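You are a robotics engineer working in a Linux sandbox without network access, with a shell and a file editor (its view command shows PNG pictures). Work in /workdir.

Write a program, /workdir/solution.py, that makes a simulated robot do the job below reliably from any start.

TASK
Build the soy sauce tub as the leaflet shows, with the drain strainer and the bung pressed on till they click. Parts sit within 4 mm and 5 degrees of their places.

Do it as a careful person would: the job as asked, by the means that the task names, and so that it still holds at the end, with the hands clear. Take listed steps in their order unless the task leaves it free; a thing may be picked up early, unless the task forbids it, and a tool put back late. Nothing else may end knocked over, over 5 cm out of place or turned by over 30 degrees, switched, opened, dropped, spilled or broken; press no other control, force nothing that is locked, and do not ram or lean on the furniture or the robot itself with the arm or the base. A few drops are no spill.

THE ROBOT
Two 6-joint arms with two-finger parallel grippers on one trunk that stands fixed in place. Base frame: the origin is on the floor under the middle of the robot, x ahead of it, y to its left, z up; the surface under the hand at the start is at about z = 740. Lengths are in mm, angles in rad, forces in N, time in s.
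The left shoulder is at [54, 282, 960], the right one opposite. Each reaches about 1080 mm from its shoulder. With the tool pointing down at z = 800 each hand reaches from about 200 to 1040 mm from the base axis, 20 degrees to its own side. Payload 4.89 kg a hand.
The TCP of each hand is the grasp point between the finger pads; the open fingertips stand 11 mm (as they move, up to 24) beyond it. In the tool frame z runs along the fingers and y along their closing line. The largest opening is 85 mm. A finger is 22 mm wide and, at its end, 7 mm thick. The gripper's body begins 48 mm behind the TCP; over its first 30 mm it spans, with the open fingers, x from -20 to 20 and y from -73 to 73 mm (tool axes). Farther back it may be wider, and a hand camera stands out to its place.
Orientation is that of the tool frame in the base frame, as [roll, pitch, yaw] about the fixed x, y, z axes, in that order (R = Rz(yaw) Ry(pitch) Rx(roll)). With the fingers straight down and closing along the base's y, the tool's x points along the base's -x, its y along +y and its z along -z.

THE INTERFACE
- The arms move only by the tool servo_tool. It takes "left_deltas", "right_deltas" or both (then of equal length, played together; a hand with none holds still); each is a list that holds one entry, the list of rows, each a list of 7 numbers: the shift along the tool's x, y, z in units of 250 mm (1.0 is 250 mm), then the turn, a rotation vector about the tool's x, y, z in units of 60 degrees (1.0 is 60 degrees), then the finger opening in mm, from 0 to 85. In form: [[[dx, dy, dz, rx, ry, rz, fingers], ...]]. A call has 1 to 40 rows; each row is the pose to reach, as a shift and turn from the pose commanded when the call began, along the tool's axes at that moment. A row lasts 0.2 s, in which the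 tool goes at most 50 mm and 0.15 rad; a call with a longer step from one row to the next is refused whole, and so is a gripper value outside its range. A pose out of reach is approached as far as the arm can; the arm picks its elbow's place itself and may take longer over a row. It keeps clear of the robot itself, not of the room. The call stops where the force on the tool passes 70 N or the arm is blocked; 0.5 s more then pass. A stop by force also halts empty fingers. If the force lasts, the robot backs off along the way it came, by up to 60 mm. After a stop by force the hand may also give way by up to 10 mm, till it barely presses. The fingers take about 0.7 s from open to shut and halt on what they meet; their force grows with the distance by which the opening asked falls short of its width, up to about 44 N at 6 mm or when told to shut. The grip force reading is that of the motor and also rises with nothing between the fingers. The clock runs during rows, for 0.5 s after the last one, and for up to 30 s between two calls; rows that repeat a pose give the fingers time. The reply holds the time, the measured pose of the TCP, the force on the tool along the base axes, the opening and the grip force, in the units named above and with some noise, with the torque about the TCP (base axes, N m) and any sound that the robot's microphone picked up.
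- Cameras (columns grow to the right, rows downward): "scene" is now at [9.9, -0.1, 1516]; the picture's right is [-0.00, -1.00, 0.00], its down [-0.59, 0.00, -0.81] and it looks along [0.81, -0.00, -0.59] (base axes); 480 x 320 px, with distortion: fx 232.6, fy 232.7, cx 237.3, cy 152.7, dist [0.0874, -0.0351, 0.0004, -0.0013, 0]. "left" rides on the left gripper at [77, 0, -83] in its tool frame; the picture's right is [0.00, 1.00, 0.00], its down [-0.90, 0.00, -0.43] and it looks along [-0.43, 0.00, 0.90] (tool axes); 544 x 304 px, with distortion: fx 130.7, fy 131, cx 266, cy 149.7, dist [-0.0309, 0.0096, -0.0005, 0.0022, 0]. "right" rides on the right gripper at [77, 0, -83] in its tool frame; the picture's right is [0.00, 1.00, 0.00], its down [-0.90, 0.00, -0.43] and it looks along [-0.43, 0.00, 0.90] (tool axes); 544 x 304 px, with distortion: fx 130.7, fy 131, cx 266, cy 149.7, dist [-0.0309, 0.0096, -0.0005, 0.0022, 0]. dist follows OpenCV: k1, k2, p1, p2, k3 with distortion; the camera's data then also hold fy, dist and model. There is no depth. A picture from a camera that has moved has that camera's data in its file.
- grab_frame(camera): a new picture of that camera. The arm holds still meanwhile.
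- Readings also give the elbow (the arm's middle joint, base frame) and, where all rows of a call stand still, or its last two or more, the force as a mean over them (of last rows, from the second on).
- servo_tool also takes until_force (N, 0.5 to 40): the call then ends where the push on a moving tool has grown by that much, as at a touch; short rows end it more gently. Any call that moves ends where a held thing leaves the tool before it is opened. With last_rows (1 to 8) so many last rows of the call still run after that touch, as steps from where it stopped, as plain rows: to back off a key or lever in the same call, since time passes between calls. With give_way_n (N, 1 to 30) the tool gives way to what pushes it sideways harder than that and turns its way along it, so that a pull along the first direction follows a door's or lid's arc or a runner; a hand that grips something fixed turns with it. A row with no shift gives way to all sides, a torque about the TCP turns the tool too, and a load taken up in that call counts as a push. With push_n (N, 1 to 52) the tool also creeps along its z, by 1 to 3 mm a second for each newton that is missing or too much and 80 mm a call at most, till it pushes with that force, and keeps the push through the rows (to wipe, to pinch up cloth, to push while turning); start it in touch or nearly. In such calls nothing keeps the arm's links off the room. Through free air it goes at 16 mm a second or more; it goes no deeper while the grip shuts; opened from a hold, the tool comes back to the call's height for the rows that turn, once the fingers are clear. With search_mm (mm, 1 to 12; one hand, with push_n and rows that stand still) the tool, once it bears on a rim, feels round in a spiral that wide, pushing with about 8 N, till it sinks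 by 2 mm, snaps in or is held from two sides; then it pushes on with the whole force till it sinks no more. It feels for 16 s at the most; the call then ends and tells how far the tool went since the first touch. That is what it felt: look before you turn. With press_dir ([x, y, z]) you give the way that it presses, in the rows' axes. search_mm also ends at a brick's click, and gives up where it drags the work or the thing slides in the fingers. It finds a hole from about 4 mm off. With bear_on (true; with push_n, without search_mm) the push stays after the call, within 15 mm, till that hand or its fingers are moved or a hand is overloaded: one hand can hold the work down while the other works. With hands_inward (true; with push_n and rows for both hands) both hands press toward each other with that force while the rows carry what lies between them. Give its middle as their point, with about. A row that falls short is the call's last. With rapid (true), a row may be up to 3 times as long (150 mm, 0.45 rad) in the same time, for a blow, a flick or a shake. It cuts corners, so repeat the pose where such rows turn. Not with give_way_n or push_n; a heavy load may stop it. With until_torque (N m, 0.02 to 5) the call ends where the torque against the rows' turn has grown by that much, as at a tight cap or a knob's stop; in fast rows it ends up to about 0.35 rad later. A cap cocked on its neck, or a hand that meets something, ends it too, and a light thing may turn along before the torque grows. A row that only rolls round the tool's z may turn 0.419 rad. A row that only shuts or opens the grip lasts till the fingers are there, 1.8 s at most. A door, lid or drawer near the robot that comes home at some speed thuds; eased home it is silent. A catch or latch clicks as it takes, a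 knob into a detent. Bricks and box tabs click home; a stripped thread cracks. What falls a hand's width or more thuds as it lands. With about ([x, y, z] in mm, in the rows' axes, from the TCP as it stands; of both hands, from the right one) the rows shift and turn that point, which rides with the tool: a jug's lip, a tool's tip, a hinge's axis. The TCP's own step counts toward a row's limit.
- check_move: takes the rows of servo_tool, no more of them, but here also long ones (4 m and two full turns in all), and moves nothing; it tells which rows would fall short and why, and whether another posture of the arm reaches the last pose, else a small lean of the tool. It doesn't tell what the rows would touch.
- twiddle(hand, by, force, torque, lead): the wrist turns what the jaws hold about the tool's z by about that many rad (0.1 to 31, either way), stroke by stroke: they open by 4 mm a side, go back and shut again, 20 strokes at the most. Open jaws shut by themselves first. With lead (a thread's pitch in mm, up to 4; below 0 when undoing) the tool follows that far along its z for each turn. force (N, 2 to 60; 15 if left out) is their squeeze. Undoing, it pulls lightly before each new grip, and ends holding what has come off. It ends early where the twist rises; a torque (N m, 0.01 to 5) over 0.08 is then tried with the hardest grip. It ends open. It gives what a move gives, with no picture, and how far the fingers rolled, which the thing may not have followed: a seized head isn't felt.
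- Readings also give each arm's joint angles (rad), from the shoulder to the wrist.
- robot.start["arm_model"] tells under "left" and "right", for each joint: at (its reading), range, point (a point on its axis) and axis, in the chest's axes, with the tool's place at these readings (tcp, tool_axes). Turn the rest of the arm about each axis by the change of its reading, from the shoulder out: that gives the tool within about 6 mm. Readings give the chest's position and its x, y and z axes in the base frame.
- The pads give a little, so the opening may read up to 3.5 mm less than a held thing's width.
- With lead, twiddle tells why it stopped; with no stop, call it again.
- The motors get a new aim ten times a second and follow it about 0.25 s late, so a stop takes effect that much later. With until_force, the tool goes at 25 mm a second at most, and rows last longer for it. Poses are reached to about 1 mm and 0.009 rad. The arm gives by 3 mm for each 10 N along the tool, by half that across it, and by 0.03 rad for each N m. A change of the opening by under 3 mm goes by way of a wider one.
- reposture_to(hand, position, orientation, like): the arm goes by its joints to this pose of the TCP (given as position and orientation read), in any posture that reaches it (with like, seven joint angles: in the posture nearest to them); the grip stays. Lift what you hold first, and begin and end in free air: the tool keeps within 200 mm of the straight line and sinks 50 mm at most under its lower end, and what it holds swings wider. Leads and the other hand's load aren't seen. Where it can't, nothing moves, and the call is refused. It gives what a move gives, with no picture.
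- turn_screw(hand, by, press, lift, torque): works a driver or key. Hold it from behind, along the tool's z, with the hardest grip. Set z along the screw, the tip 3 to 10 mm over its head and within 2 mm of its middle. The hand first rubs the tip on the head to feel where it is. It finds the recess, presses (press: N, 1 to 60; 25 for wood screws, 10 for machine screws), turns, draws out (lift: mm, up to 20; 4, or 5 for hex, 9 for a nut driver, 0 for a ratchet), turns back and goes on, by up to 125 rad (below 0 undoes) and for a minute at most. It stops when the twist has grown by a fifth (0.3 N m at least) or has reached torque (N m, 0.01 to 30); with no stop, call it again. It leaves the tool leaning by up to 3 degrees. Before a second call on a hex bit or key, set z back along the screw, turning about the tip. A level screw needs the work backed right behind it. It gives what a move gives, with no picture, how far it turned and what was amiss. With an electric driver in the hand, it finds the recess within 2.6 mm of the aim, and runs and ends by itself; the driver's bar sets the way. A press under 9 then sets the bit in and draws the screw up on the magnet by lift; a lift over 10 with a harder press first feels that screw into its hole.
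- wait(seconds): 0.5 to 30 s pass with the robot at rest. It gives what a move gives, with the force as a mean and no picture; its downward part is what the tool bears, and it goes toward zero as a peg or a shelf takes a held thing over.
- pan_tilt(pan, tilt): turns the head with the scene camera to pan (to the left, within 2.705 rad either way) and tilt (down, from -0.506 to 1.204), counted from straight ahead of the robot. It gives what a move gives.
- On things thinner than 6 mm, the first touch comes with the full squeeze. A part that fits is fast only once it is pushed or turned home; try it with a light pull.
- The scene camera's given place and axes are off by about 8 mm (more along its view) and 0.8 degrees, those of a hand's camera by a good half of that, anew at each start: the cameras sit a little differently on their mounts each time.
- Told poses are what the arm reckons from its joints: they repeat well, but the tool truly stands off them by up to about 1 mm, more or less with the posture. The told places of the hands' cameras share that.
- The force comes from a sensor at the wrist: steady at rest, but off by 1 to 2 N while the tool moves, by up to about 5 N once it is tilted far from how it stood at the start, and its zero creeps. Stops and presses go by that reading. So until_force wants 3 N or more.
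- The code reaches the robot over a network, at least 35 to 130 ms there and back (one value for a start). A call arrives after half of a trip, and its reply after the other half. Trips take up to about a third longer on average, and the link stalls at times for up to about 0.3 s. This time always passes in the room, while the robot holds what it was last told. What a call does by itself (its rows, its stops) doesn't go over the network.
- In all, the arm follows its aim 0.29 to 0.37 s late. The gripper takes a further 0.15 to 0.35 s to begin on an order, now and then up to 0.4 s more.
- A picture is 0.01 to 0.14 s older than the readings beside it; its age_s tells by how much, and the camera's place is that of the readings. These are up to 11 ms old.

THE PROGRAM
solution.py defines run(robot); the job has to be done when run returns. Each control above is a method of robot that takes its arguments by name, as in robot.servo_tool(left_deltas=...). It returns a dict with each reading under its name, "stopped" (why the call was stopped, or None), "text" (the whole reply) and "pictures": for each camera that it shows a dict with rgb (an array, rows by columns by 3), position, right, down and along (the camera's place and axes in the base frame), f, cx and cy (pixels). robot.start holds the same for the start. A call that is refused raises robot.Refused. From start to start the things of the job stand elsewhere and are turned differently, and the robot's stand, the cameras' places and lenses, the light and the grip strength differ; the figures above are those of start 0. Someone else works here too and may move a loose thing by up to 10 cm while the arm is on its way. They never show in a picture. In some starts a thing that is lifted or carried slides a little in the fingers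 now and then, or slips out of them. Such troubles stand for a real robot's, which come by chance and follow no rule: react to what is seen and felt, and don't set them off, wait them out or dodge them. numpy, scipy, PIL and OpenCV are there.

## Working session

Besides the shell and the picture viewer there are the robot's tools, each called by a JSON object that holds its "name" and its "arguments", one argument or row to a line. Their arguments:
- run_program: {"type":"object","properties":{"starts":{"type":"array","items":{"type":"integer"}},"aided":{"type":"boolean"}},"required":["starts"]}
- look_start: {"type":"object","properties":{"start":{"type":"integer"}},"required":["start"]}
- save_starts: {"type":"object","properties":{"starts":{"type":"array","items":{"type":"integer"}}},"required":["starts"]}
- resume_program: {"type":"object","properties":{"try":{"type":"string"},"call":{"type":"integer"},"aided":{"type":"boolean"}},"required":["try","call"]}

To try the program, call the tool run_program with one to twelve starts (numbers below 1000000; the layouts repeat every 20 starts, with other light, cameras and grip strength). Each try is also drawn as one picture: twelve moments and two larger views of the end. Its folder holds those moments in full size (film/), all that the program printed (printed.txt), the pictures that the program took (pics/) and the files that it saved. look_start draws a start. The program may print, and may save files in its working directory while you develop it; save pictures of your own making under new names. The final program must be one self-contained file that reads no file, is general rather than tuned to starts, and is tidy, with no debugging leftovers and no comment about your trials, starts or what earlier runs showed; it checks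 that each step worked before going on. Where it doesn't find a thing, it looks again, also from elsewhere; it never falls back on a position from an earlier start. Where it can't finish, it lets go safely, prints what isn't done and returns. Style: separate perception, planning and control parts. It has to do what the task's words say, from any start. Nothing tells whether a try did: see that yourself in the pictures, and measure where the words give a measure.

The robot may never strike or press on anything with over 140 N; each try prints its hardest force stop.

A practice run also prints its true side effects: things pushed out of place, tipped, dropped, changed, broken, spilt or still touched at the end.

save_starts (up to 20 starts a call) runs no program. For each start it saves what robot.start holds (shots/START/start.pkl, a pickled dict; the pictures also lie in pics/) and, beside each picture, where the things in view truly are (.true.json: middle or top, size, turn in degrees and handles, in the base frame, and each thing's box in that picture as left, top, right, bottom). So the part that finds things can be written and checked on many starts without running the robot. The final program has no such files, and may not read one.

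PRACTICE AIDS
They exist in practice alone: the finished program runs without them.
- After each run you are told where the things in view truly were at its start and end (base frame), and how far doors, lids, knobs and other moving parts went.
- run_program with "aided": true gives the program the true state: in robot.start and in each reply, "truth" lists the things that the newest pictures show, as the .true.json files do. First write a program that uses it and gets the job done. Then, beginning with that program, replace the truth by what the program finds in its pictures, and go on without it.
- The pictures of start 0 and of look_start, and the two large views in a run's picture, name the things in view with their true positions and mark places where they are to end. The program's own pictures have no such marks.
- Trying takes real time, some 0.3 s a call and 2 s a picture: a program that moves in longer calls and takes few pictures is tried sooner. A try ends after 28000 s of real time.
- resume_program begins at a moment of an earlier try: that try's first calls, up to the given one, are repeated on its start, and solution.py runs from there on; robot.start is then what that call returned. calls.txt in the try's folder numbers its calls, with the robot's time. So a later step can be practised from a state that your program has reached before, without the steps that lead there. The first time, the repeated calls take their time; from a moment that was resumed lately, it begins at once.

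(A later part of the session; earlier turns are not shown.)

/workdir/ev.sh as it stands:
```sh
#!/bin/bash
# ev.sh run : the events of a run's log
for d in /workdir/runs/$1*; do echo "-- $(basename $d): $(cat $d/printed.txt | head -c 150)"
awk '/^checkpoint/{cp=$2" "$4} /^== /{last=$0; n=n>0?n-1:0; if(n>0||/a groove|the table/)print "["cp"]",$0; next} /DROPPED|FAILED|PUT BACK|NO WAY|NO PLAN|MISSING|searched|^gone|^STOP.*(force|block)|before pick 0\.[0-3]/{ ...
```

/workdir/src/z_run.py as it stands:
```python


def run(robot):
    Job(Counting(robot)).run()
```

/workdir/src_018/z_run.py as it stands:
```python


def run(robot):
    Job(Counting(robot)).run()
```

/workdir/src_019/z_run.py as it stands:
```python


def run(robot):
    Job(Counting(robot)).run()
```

```bash
cd /workdir && ./ev.sh 021_start26 | head -70
```

```text
-- 021_start26: Stopped: no hand can bring the bung to its place. Not done: bung.
[1 45] == drip dish left [737.3 136.7] 0.00 48 71.40
 DROPPED [738.5 -61.1 769.5] 
 searched drip dish 0.91 [738.5 6.6 763.1] 0.00 34.76 3
[2 72] == drip dish right [738.5 6.6] 0.00 48 135.60
[3 89] == spigot right [786.3 -378.7] 0.00 22 184.30
 DROPPED [755. -130.5 830.7] 
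 searched spigot 0.85 [784.6 -298.6 761.6] 89.24 89.16 3
[4 113] == the table right [784.8 -289.6] 90.00 20 227.90
[5 125] == the table right [790. -545.9] 90.00 20 248.70
[6 137] == the table right [689.9 -555.1] 40.00 22 269.20
[9 175] == stave 1 left [816.6 357.8] 50.00 11 156.60
 DROPPED [858.2 221.5 918.6] heard: thud
 searched stave 0.93 [769.4 422.8 747.6] 89.98 -15.83 3
[10 200] == a groove left [813. 402.7] 60.00 34.60 388.40
[14 253] == stave 4 left [816.1 209.3] 40.00 11 449.30
 DROPPED [853.1 -116.2 850.1] 
 searched stave 0.84 [843.2 -83.4 819.9] 90.98 -174.56 3
[15 280] == the table right [816.4 -43.6] 110.00 36.80 555.40
[16 292] == a groove right [790. -507.] 70.00 34.60 580.40
[16 292] == a groove right [790. -507.] 70.00 34.60 580.40
 DROPPED [750.9 -395.5 813.9]
 searched stave 0.90 [810.2 -558.3 747.9] 91.01 -172.52 3
[17 316] == a groove right [778.8 -522.] 70.00 36.80 622.60
[22 380] == stave 8 left [910.4 259.2] 30.00 11 750.90
 DROPPED [833.1 127.8 936.2]
 searched stave 0.87 [814.1 219.3 771.5] 89.76 -108.30 3
[23 404] == a groove right [861.3 210.6] 50.00 34.60 768.40
[26 450] == stave 10 left [817. 307.9] 25.00 11 901.40
 DROPPED [814.8 274.1 897.9]
 searched stave 0.74 [816.1 289.7 815.1] 20.92 0.41 3
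[27 475] == stave 10 left [816.4 306.6] 15.00 11 950.80
 DROPPED [817.8 306. 789.4] 
 searched stave 0.74 [820.2 309. 812.1] 0.00 0.24 3
[28 499] == stave 10 left [817.3 308.9] 30.00 11 1001.80
[33 563] == lid left [698.5 296.] 20.00 12 1092.60
 DROPPED [781.6 122.5 956.] heard: thud, thud
 gone bung [661.7 165.6 766.2] 0.12 88 [-0.4 0.8 -0. 0. -0. -0.]
 searched lid 0.80 [724.3 218.3 766.4] 0.00 4.95 3
 searched bung 0.54 [832.1 -39.9 833.9] 96.48 -68.95 3
 searched bung 0.57 [889.9 -54.3 846.4] 63.70 74.19 3
 MISSING ['bung']
 searched bung 0.47 [826.2 -44.7 827.9] 116.80 -112.92 3
 searched bung 0.59 [835.7 -71.9 826.1] 70.28 -118.05 3
[34 632] == lid left [724.3 218.3] 20.00 12 1194.30
 NO PLAN bung
 searched bung 0.51 [770.8 -60.2 820.2] 79.25 129.72 3
 searched bung 0.58 [768.2 -58.1 813.] 81.79 95.76 3
 MISSING ['bung']
 MISSING ['bung']
 searched bung 0.16 [674.3 -643. 753.9] 68.29 -140.55 3
 searched bung 0.54 [768.7 -58.9 814.9] 76.97 -90.84 3
[35 645] == the table right [765.6 -59.5] 100.00 28 1499.50
 PICK FAILED [0.5 0.3 -0.2] [0.1 -0.5 -0.4]
 searched bung 0.61 [768.4 -57.5 814.3] 77.19 -91.10 3
[36 741] == the table left [765.3 -58.1] 100.00 28 1424.70
 before pick 0.36 80 [-0.2 -0.2 0.1 0.8 -1. 0.2]
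 searched bung 0.65 [769. -59. 813.7] 77.19 -90.43 3
[37 763] == the table right [765.9 -59.7] 100.00 28 1597.70
 before pick 0.35 75 [-0.2 -0.2 -0.1 -0.3 0.1 -0.]
 searched bung 0.65 [768.6 -59. 813.8] 77.19 -88.04 3
[38 783] == the table left [765.5 -59.8] 100.00 28 1567.40
 PICK FAILED [-0.2 0.2 0.7] [1. 0.4 0.5]
 searched bung 0.65 [768.6 -58.5 812.2] 80.71 117.44 3
[39 809] == the table left [765.5 -59.1] 110.00 28 1665.70
 PICK FAILED [0.2 0.2 0.4] [0.6 0.3 0.5]
 searched bung 0.65 [769. -57.3 812.5] 79.85 119.76 3
[40 837] == the table left [765.9 -58.] 110.00 28 1727.40
 PICK FAILED [0.3 0.2 0.1] [0.8 0.7 -0.1]
 searched bung 0.62 [768.9 -56.6 812.4] 79.08 120.16 3
```

```bash
cd /workdir; ls; wc -l src/*.py; cat build.sh
```

```text
__pycache__
base.py
build.sh
cal2.py
dev.py
e1.py
e2.py
e3.py
e4.py
ed.py
ev.sh
fake.py
fit0.py
geo.py
kin.py
lg.sh
m1.py
m2.py
m3.py
meas.py
model0.py
mont.py
pics
resc.py
resume.txt
runs
shots
sim.py
solution.py
src
src_018
src_019
start0
stats.py
t1.py
t10.py
t11.py
t12.py
t13.py
t14.py
t15.py
t16.py
t17.py
t18.py
t2.py
t3.py
t4.py
t5.py
t6.py
t7.py
t8.py
t9.py
v
x
   225 src/a_head.py
   218 src/b_kit.py
   679 src/c_see.py
   376 src/d_plan.py
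    81 src/e_arm.py
   371 src/f_job.py
    96 src/y_dbg.py
     4 src/z_run.py
  2050 total
#!/bin/bash
cd /workdir; cat src/[a-y]_*.py ${1:-src/z_run.py} > solution.py; python -m py_compile solution.py && wc -l solution.py
```

```bash
cd /workdir; cat src/a_head.py src/b_kit.py
```

```text
"""Builds the soy sauce tub of the leaflet with two arms.

The file has five parts: geometry, the shapes of the kit, perception, planning and control, and the job
itself. Lengths are in mm, forces in N and angles in degrees; poses are 4 x 4 matrices.
"""
import functools
import itertools
import re

import cv2
import numpy as np
from scipy import fft, ndimage
from scipy.optimize import linear_sum_assignment
from scipy.spatial.transform import Rotation


# ======================================================================================================
# Geometry
# ======================================================================================================

def shift(x=0.0, y=0.0, z=0.0):
    pose = np.eye(4)
    pose[:3, 3] = x, y, z
    return pose


def turn(x=0.0, y=0.0, z=0.0):
    """The turn with this rotation vector."""
    pose = np.eye(4)
    pose[:3, :3] = Rotation.from_rotvec([x, y, z], degrees=True).as_matrix()
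    return pose


def nudge(six):
    return shift(*six[:3]) @ turn(*six[3:])


def inverse(pose):
    result = np.eye(4)
    result[:3, :3] = pose[:3, :3].T
    result[:3, 3] = -pose[:3, :3].T @ pose[:3, 3]
    return result


def apply(pose, points):
    return np.asarray(points, float) @ pose[:3, :3].T + pose[:3, 3]


def apply_all(poses, points):
    return points @ poses[:, :3, :3].transpose(0, 2, 1) + poses[:, None, :3, 3]


def rotation_vector(pose):
    return Rotation.from_matrix(pose[:3, :3]).as_rotvec(degrees=True)


def difference(first, second):
    """The six numbers that nudge the first pose onto the second."""
    step = inverse(first) @ second
    return np.r_[step[:3, 3], rotation_vector(step)]


def blend(first, second, share):
    return first @ nudge(share * difference(first, second))


def heading(pose):
    return np.degrees(np.arctan2(pose[1, 0], pose[0, 0]))


def tilt(pose):
    return np.degrees(np.arccos(np.clip(pose[2, 2], -1, 1)))


def wrapped(angle, period=360.0):
    return (angle + period / 2) % period - period / 2


def upright(x, y, z, yaw=0.0):
    return shift(x, y, z) @ turn(z=yaw)


def raised(pose, height):
    return shift(z=height) @ pose


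def unit(vectors):
    return vectors / np.maximum(np.linalg.norm(vectors, axis=-1, keepdims=True), 1e-9)


def scattered(points, count):
    """So many of the points, far from each other."""
    chosen, distances = [], np.linalg.norm(points - points.mean(0), axis=1)
    for _ in range(count):
        chosen.append(points[distances.argmax()])
        distances = np.minimum(distances if len(chosen) > 1 else np.inf, np.linalg.norm(points - chosen[-1], axis=1))
    return np.array(chosen)


def around(point, reach):
    """The square area (x0, x1, y0, y1) round the point."""
    return point[0] - reach, point[0] + reach, point[1] - reach, point[1] + reach


def circle(radius, corners=32):
    angles = np.arange(corners) * 2 * np.pi / corners
    return radius * np.c_[np.cos(angles), np.sin(angles)]


def rectangle(x0, x1, y0, y1):
    return np.array([(x0, y0), (x1, y0), (x1, y1), (x0, y1)], float)


def at_height(polygon, z):
    return np.c_[polygon, np.full(len(polygon), float(z))]


class Block:
    """A convex solid between two counter-clockwise polygons with as many corners each."""

    def __init__(self, polygon, z0, z1, top=None, pose=np.eye(4)):
        self.low = apply(pose, at_height(polygon, z0))
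        self.high = apply(pose, at_height(polygon if top is None else top, z1))
        self.sides = unit(np.cross(np.roll(self.low, -1, 0) - self.low, self.high - self.low))
        self.up = pose[:3, 2]
        self.normals = np.vstack([self.sides, -self.up, self.up])
        self.offsets = np.sum(self.normals * np.vstack([self.low, self.low[0], self.high[0]]), 1)

    def edges(self):
        """Each edge as its two ends and the normals of the two faces that meet in it."""
        for i, side in enumerate(self.sides):
            j = (i + 1) % len(self.sides)
            yield self.low[i], self.low[j], side, -self.up
            yield self.high[i], self.high[j], side, self.up
            yield self.low[j], self.high[j], side, self.sides[j]

    def depth(self, points):
        """How far the points lie inside; negative outside."""
        return np.min(self.offsets - points @ self.normals.T, axis=-1)

    def skin(self, spacing):
        """Points over the whole surface, about that far apart."""
        def patch(a, b, c, d):
            u = np.linspace(0, 1, 2 + int(max(np.linalg.norm(b - a), np.linalg.norm(d - c)) / spacing))
            v = np.linspace(0, 1, 2 + int(max(np.linalg.norm(c - a), np.linalg.norm(d - b)) / spacing))
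            near, far = a + np.outer(u, b - a), c + np.outer(u, d - c)
            return (near + v[:, None, None] * (far - near)).reshape(-1, 3)

        low, high, count = self.low, self.high, len(self.low)
        patches = [patch(low[i - 1], low[i], high[i - 1], high[i]) for i in range(count)]
        patches += [patch(cap[i], cap[i + 1], cap[-1 - i], cap[-2 - i])
                    for cap in (low, high) for i in range((count - 1) // 2)]
        points = np.vstack(patches)
        return points[np.unique(np.round(points / spacing * 1.5), axis=0, return_index=True)[1]]

    def hides(self, points, eye):
        """Which of the points this solid hides from the eye."""
        room = self.offsets - 0.15 - points @ self.normals.T
        rate = (eye - points) @ self.normals.T
        cross = room / np.where(np.abs(rate) < 1e-9, 1e-9, rate)
        enter = np.where(rate <= -1e-9, cross, 0).max(1)
        leave = np.where(rate > -1e-9, cross, 1).min(1)
        return np.maximum(enter, 0) < np.minimum(leave, 1)


def box(x0, x1, y0, y1, z0, z1):
    return Block(rectangle(x0, x1, y0, y1), z0, z1)


def cylinder(radius, z0, z1, top_radius=None, pose=np.eye(4)):
    return Block(circle(radius), z0, z1, circle(top_radius or radius), pose)


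def ring(inner, outer, z0, z1, pose=np.eye(4), pieces=32):
    inside, outside = circle(inner, pieces), circle(outer, pieces)
    return [Block(np.array([inside[i - 1], outside[i - 1], outside[i], inside[i]]), z0, z1, pose=pose)
            for i in range(pieces)]


class Shape:
    """A rigid thing as points along its edges: those of its blocks, and outlines that lie on its faces.

    An outline is (polygon, pose, contrast), counter-clockwise in the x-y plane of its pose and seen from
    +z. Its contrast is 1 where it is darker inside, -1 where it is brighter inside and 0 where unknown.
    """

    def __init__(self, blocks=(), outlines=(), hidden=(), spacing=2.0):
        self.blocks, self.shown = list(blocks) + list(hidden), len(blocks)
        rows = []

        def add(start, end, first, second, smooth, contrast):
            length = np.linalg.norm(end - start)
            count = max(1, int(round(length / spacing)))
            margin = 1.2 / length if length > 6 and count > 1 else 0.5 / count
            for share in np.linspace(margin, 1 - margin, count):
                rows.append(np.r_[start + share * (end - start), (end - start) / length, first, second,
                                  smooth, contrast])

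        for block in blocks:
            for start, end, first, second in block.edges():
                add(start, end, first, second, first @ second > 0.95, 0)
        for polygon, pose, contrast in outlines:
            corners = apply(pose, at_height(polygon, 0))
            for start, end in zip(corners, np.roll(corners, -1, 0)):
                add(start, end, pose[:3, 2], pose[:3, 2], False, contrast)
        rows = np.array(rows)
        points, first, second = rows[:, :3], rows[:, 6:9], rows[:, 9:12]
        joined = np.zeros(len(rows), bool)
        for block in self.blocks:
            joined |= block.depth(points + 0.3 * first - 0.1 * second) > 0.02
            joined |= block.depth(points + 0.3 * second - 0.1 * first) > 0.02
        rows = rows[~joined]
        self.points, self.tangents, self.first, self.second = np.split(rows[:, :12], 4, axis=1)
        self.smooth, self.contrast = rows[:, 12] > 0, rows[:, 13]
        self.radius = np.linalg.norm(self.points, axis=1).max()
        self.bounds = box(*np.c_[self.points.min(0) - 0.5, self.points.max(0) + 0.5].ravel())

    def visible(self, eye):
        """Which edge points show from this place in the shape's own frame."""
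        sight = unit(eye - self.points)
        first, second = np.sum(sight * self.first, 1), np.sum(sight * self.second, 1)
        seen = np.where(self.smooth, first * second < 0, np.maximum(first, second) > 0.05)
        for block in self.blocks:
            seen[seen] = ~block.hides(self.points[seen], eye)
        return seen


# ======================================================================================================
# The hand and the kit
# ======================================================================================================

CAMERA, PADS = np.array([77.0, 0.0, -83.0, 1.0]), shift(z=14)


def finger_length(gap):
    """How far the fingertips stand beyond the TCP at this opening."""
    return np.interp(gap, [0, 10, 20, 30, 40, 50, 60, 70, 85], [24, 24, 23.5, 22.6, 21.4, 19.9, 17.9, 15.5, 11])


def gripper_blocks(gap, spare=0.0):
    """The gripper in the tool's frame, with its fingers oversize by `spare`."""
    half, tip = gap / 2, finger_length(gap)
    blocks = [box(-21, 21, -64 - gap / 8, 64 + gap / 8, -140, -46)]
    for pose in (turn(), turn(z=180)):
        pad = rectangle(-11 - spare, 11 + spare, half - spare / 3, half + 8 + 2 * spare)
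        blocks.append(Block(pad, -48, tip + spare, pose=pose))
        blocks.append(Block(rectangle(-21, 21, max(half - 25, 0), half + 45), -48, tip - 36,
                            rectangle(-15, 15, half + 1, half + 22), pose))
    return blocks


@functools.cache
def hand_skin(gap, coarseness=1):
    """Points on the gripper, its camera and the wrist, in the tool's frame."""
    body, *fingers = gripper_blocks(gap)
    bulk = [body, box(38, 105, -18, 18, -115, -73), Block(circle(42, 12), -250, -74)]
    return np.vstack([block.skin(spacing * coarseness)
                      for blocks, spacing in ((fingers[::2], 3.5), (fingers[1::2], 7), (bulk, 11)) for block in blocks])


def droop(middle, angle, swivel=0.0):
    """In the tool's frame: the turn about the pads of a hoop, with its middle there, that hangs from its wall."""
    return PADS @ turn(np.sign(middle[1]) * angle, swivel) @ inverse(PADS)


class Grip:
    """Ways to hold a part across one width: the tool's poses in the part's frame, and how ill each holds."""

    def __init__(self, width, tools, costs, room):
        self.width, self.tools, self.costs = width, np.array(tools), np.array(costs, float)
        self.opening, self.release = round(width + room), round(width + 7)


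def from_above(width, low, middle=(0, 0), headings=range(0, 360, 15), room=14, max_lean=50):
    """Grips on an upright part: the fingers close round `middle` along one of the headings, and their tips go
    no lower than `low`. The hand may lean about the closing line."""
    tools, costs = [], []
    for lean, heading_ in itertools.product(range(-max_lean, max_lean + 1, 5), headings):
        back = finger_length(width) - (9 - 11 * abs(np.sin(np.radians(lean)))) / np.cos(np.radians(lean))
        tools.append(upright(*middle, low + 9, heading_ - 90) @ turn(y=180 + lean) @ shift(z=-back))
        costs.append(max(65 - np.linalg.norm((tools[-1] @ CAMERA)[:2] - middle), 0) / 3)
    return Grip(width, tools, costs, room)


def from_all_round(skin, width, line, headings=(0,)):
    """Grips from every side on a part with that skin: the fingers close along the y axis of the pose `line`,
    which may be turned by the headings about the part's z. The more of the pads bears, the better they hold."""
    tools, costs, tip = [], [], finger_length(width)
    for flip, angle, depth in itertools.product((0, 180), range(0, 360, 10), (9, 6, 3, 0, -3, -6, -9)):
        tool = line @ turn(z=flip) @ turn(y=angle) @ shift(z=depth - tip)
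        x, y, z = apply(inverse(tool), skin).T
        between = y[(np.abs(x) < 11) & (z < tip) & (z > tip - 30) & (np.abs(y) < width / 2 + 12)]
        bearing = min(np.sum(between > width / 2 - 2), np.sum(between < 2 - width / 2))
        if bearing >= 5 and np.abs(between).max() < width / 2 + 1.5:
            tools += [turn(z=heading_) @ tool for heading_ in headings]
            costs += [20 + 150 / np.sqrt(bearing)] * len(headings)
    return Grip(width, tools, costs, 16)


class Kind:
    """A sort of thing. The origin of a part is on the face that it rests on when built in.

    symmetry is the least turn about z that leaves it the same, 0 for a round part; height is that of its
    origin above the tray, as it is laid out. grips are those for the upright part. For a fallen one, lines
    are the arguments of further grips, and rests the turns in which it may be laid down to be gripped anew.
    """

    def __init__(self, name, shape, colour, symmetry, height=0.0, grips=(), lines=(), rests=(turn(),), flips=()):
        self.name, self.shape, self.colour, self.symmetry = name, shape, colour, symmetry
        self.laid_out, self.grips, self.lines = shift(z=height), list(grips), lines
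        self.skin = np.vstack([block.skin(5) for block in shape.blocks])
        self.middle = (self.skin.min(0) + self.skin.max(0)) / 2
        self.core = np.vstack([0.5 * (corners + corners.mean(0)) for block in shape.blocks[:shape.shown]
                               for corners in [np.vstack([block.low, block.high])]])
        self.flips = [shift(*self.middle) @ flip @ shift(*-self.middle) for flip in (turn(), *flips)]
        self.rests = [rest @ shift(*-self.middle) for rest in rests]
        self.rests = [raised(rest, -apply(rest, self.skin)[:, 2].min()) for rest in self.rests]

    def all_grips(self):
        skin = np.vstack([block.skin(2) for block in self.shape.blocks])
        return self.grips + [from_all_round(skin, *line) for line in self.lines]

    def is_alike(self, pose, other, distance=4.0, angle=5.0):
        """Whether two poses of the part are that near each other, as far as its symmetry lets one tell."""
        step = inverse(other) @ pose
        spin = abs(wrapped(heading(step), self.symmetry)) if self.symmetry else 0
        return np.linalg.norm(apply(step, self.middle) - self.middle) < distance and max(tilt(step), spin) < angle


class Thing:
    """One thing: where it was last seen, the kind of thing that carries it and the step that built it in."""

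    def __init__(self, kind, pose, on=None):
        self.kind, self.pose, self.on, self.step = kind, pose, on, None

    @property
    def middle(self):
        return apply(self.pose, self.kind.middle)

    @property
    def stands(self):
        return tilt(self.pose) < 3

    @property
    def racked(self):
        return self.kind is STAVE and self.on is STAVE_TRAY and self.stands


TABLE, TRAY = 740.0, 750.0
BOARD_TOP, DRUM_TOP, STAVE_STEP, STAVE_TOP = 14.0, 72.0, 82.0, 110.0
SLOT_RADIUS, DISH_PLACE, DRUM_RADIUS, SPIGOT_HEIGHT = 64.0, -124.7, 83.0, 44.0
GROOVES, GROOVE_TOP = (30.0, 125.0), 24.0
ALL_ROUND, HALF_ROUND = range(0, 360, 15), range(0, 180, 15)
ALONG_X, ALONG_Z = turn(z=90), turn(x=90)

# Colours as the mean and the spread of tint, coolness and lightness, counted from those of the drum's top.
TEAL = (-0.316, 0.22, 0.41), (0.035, 0.05, 0.25)
PINE = (-0.142, 0.01, 0.5), (0.025, 0.05, 0.3)
YELLOW_WOOD = (-0.088, -0.135, 0.02), (0.028, 0.07, 0.36)
ORANGE_WOOD = (-0.046, -0.075, 0.0), (0.034, 0.08, 0.42)
RED_WOOD = (0.0, 0.04, -0.15), (0.028, 0.1, 0.42)
DARK_WOOD = (0.005, 0.11, -0.52), (0.05, 0.14, 0.4)
STEEL = (-0.145, 0.2, 0.35), (0.025, 0.11, 0.32)
CHINA = (-0.132, 0.245, 0.55), (0.02, 0.06, 0.3)
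COPPER = (0.01, -0.38, -0.2), (0.045, 0.2, 0.34)


def slot_pose(angle):
    """Where a stave stands in the tub; angle 0 is opposite the spigot."""
    return turn(z=angle) @ shift(SLOT_RADIUS, 0, DRUM_TOP)


def rack_places(tray):
    """Where the staves are laid out in the grooves of their tray."""
    return [tray @ shift(x, y, GROOVE_TOP) for x in GROOVES for y in range(-120, 121, 48)]


def stave_section(radius):
    """A stave's cross-section where its outer face has this radius in the tub."""
    angles = np.linspace(-1, 1, 5) * (np.radians(15) - 0.5 / radius)
    return np.vstack([(-5.5, -15.1), radius * np.c_[np.cos(angles), np.sin(angles)] - (SLOT_RADIUS, 0), (-5.5, 15.1)])


def hoop(name, radius, height, low):
    """A hoop is held by its wall."""
    grips = [from_above(3, low, radius * point, (angle, angle + 180), 10, 20)
             for angle, point in zip(ALL_ROUND, circle(1, len(ALL_ROUND)))]
    return Kind(name, Shape(ring(radius - 1, radius + 1, 0, height), spacing=4), COPPER, 0, 0, grips,
                [(3, shift(0, radius, height / 2), ALL_ROUND)])


TABLE_TOP = box(570, 990, -670, 550, 700, TABLE)
MORTISES = [(rectangle(-5.5, 5.5, -10.5, 10.5), slot_pose(angle), 1) for angle in range(0, 360, 30)]
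SPIGOT_HOLE = (rectangle(-7, 7, -7, 7), shift(-DRUM_RADIUS, 0, SPIGOT_HEIGHT) @ turn(y=-90), 1)
MORTISE_RING = Shape(outlines=MORTISES, spacing=2.5)
TUB_FRONT = Shape([box(-161, -60, -89, 89, 0, BOARD_TOP)], [SPIGOT_HOLE],
                  [box(-100, 89, -89.5, 89.5, 0, BOARD_TOP + 0.5), cylinder(DRUM_RADIUS, BOARD_TOP, DRUM_TOP)], spacing=3)

TUB = Kind("tub bottom", Shape([box(-161, 89, -89, 89, 0, BOARD_TOP), cylinder(DRUM_RADIUS, BOARD_TOP, DRUM_TOP),
                                cylinder(8, DRUM_TOP, 81)] + ring(22.6, 25.4, BOARD_TOP, 20, shift(DISH_PLACE), 16),
                               MORTISES + [SPIGOT_HOLE], spacing=3), RED_WOOD, 360)
BOARD = Shape([box(-165, 165, -145, 145, 0, 10)], spacing=7)
STAVE_TRAY = Kind("stave tray", Shape(BOARD.blocks
                                      + [box(x + side - 4, x + side + 4, -145, 145, 10, GROOVE_TOP)
                                         for x in GROOVES for side in (-9.75, 9.75)], spacing=7), PINE, 360)
HOOP_TRAY = Kind("hoop tray", Shape([box(-164, 164, -144, 144, 0, 10), box(-25, 25, -73, -65, 10, 18),
                                     box(-25, 25, -103, -95, 10, 18)] + ring(7, 12, 10, 28, shift(-100, -85), 12),
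                                    spacing=5), PINE, 360)
TRAYS = STAVE_TRAY, HOOP_TRAY

STAVE = Kind("stave", Shape([Block(stave_section(74), 0, STAVE_STEP), Block(stave_section(69.3), STAVE_STEP, STAVE_TOP),
                             box(-5, 5, -10, 10, -14, 0)]),
             YELLOW_WOOD, 360, 14, [from_above(11, STAVE_STEP + 3, headings=(0, 180), room=13)],
             [(11, shift(z=97) @ ALONG_X), (34.6, shift(0, 0, 97))]
             + [line for z in (25, 65) for line in ((15.7, shift(2.15, 0, z) @ ALONG_X), (36.8, shift(3, 0, z)))],
             (turn(y=-90), turn(y=90)), (turn(x=180), turn(y=180), turn(z=180)))
STRAINER = Kind("drain strainer", Shape([cylinder(18, 0, 22), cylinder(18, 22, 27.5, 14.5)],
                                        [(circle(8.5, 16), turn(x=180), 0)]),
                STEEL, 0, 0, [from_above(36, 4)],
                [(36, shift(z=12), HALF_ROUND), (27.5, shift(z=13.75) @ ALONG_Z)], (turn(), turn(y=90)),
                (turn(x=180), turn(x=90), turn(y=90)))
DISH = Kind("drip dish", Shape([cylinder(19, 0, 14, 24)], [(circle(21.5), shift(z=14), 0)]),
            CHINA, 0, 0, [from_above(48, 6.5)], [(48, shift(z=10), HALF_ROUND)], (turn(), turn(y=60)), (turn(x=180),))
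SPIGOT = Kind("spigot", Shape([box(-48, 0, -11, 11, -10, 10), box(0, 30, -6.5, 6.5, -6.5, 6.5)],
                              [(circle(5.5, 16), shift(-20, 0, 10), 1)]),
              DARK_WOOD, 360, 18.2, [from_above(22, -7, (-28, 0), (90, 270))],
              [line for x in (-34, -16) for line in ((22, shift(x)), (20, shift(x) @ ALONG_Z))],
              (turn(), turn(y=-90), turn(x=90), turn(x=-90), turn(x=180)), (turn(x=90), turn(x=180), turn(x=-90)))
KEY = Kind("spigot key", Shape([box(-5, 5, -16, 16, 0, 18), cylinder(5, -16, 0)]),
           DARK_WOOD, 180, 18, [from_above(10, 3, headings=(0, 180)), from_above(32, 3, headings=(90, 270))],
           [(32, shift(z=9)), (10, shift(z=9) @ ALONG_X)], (turn(y=90), turn(x=90)))
BROAD_HOOP = hoop("broad hoop", 77, 26, 9)
NARROW_HOOP = hoop("narrow hoop", 72.5, 16, 6)
HOOPS = BROAD_HOOP, NARROW_HOOP
LID = Kind("lid", Shape([cylinder(55, -6, 0), cylinder(70, 0, 8), box(36, 48, -45, 45, 8, 26),
                         box(-48, -36, -45, 45, 8, 26)], [(circle(9, 16), shift(z=8), 0)], spacing=3),
           ORANGE_WOOD, 180, 6, [from_above(12, 11, (x, 0), (0, 180)) for x in (-42, 42)],
           [(12, shift(42, y, 18) @ ALONG_X, (0, 180)) for y in (-28, 0, 28)])
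BUNG = Kind("bung", Shape([cylinder(8, -12, 0), cylinder(14, 0, 15.5), cylinder(14, 15.5, 18.5, 8)]),
            DARK_WOOD, 0, 12, [from_above(28, 4)],
            [(28, shift(z=8), HALF_ROUND), (30.5, shift(z=3.25) @ ALONG_Z)], (turn(), turn(y=90)), (turn(x=180),))
PARTS = {LID: 1, BROAD_HOOP: 1, NARROW_HOOP: 1, DISH: 1, BUNG: 1, SPIGOT: 1, STRAINER: 1, KEY: 1, STAVE: 12}
```

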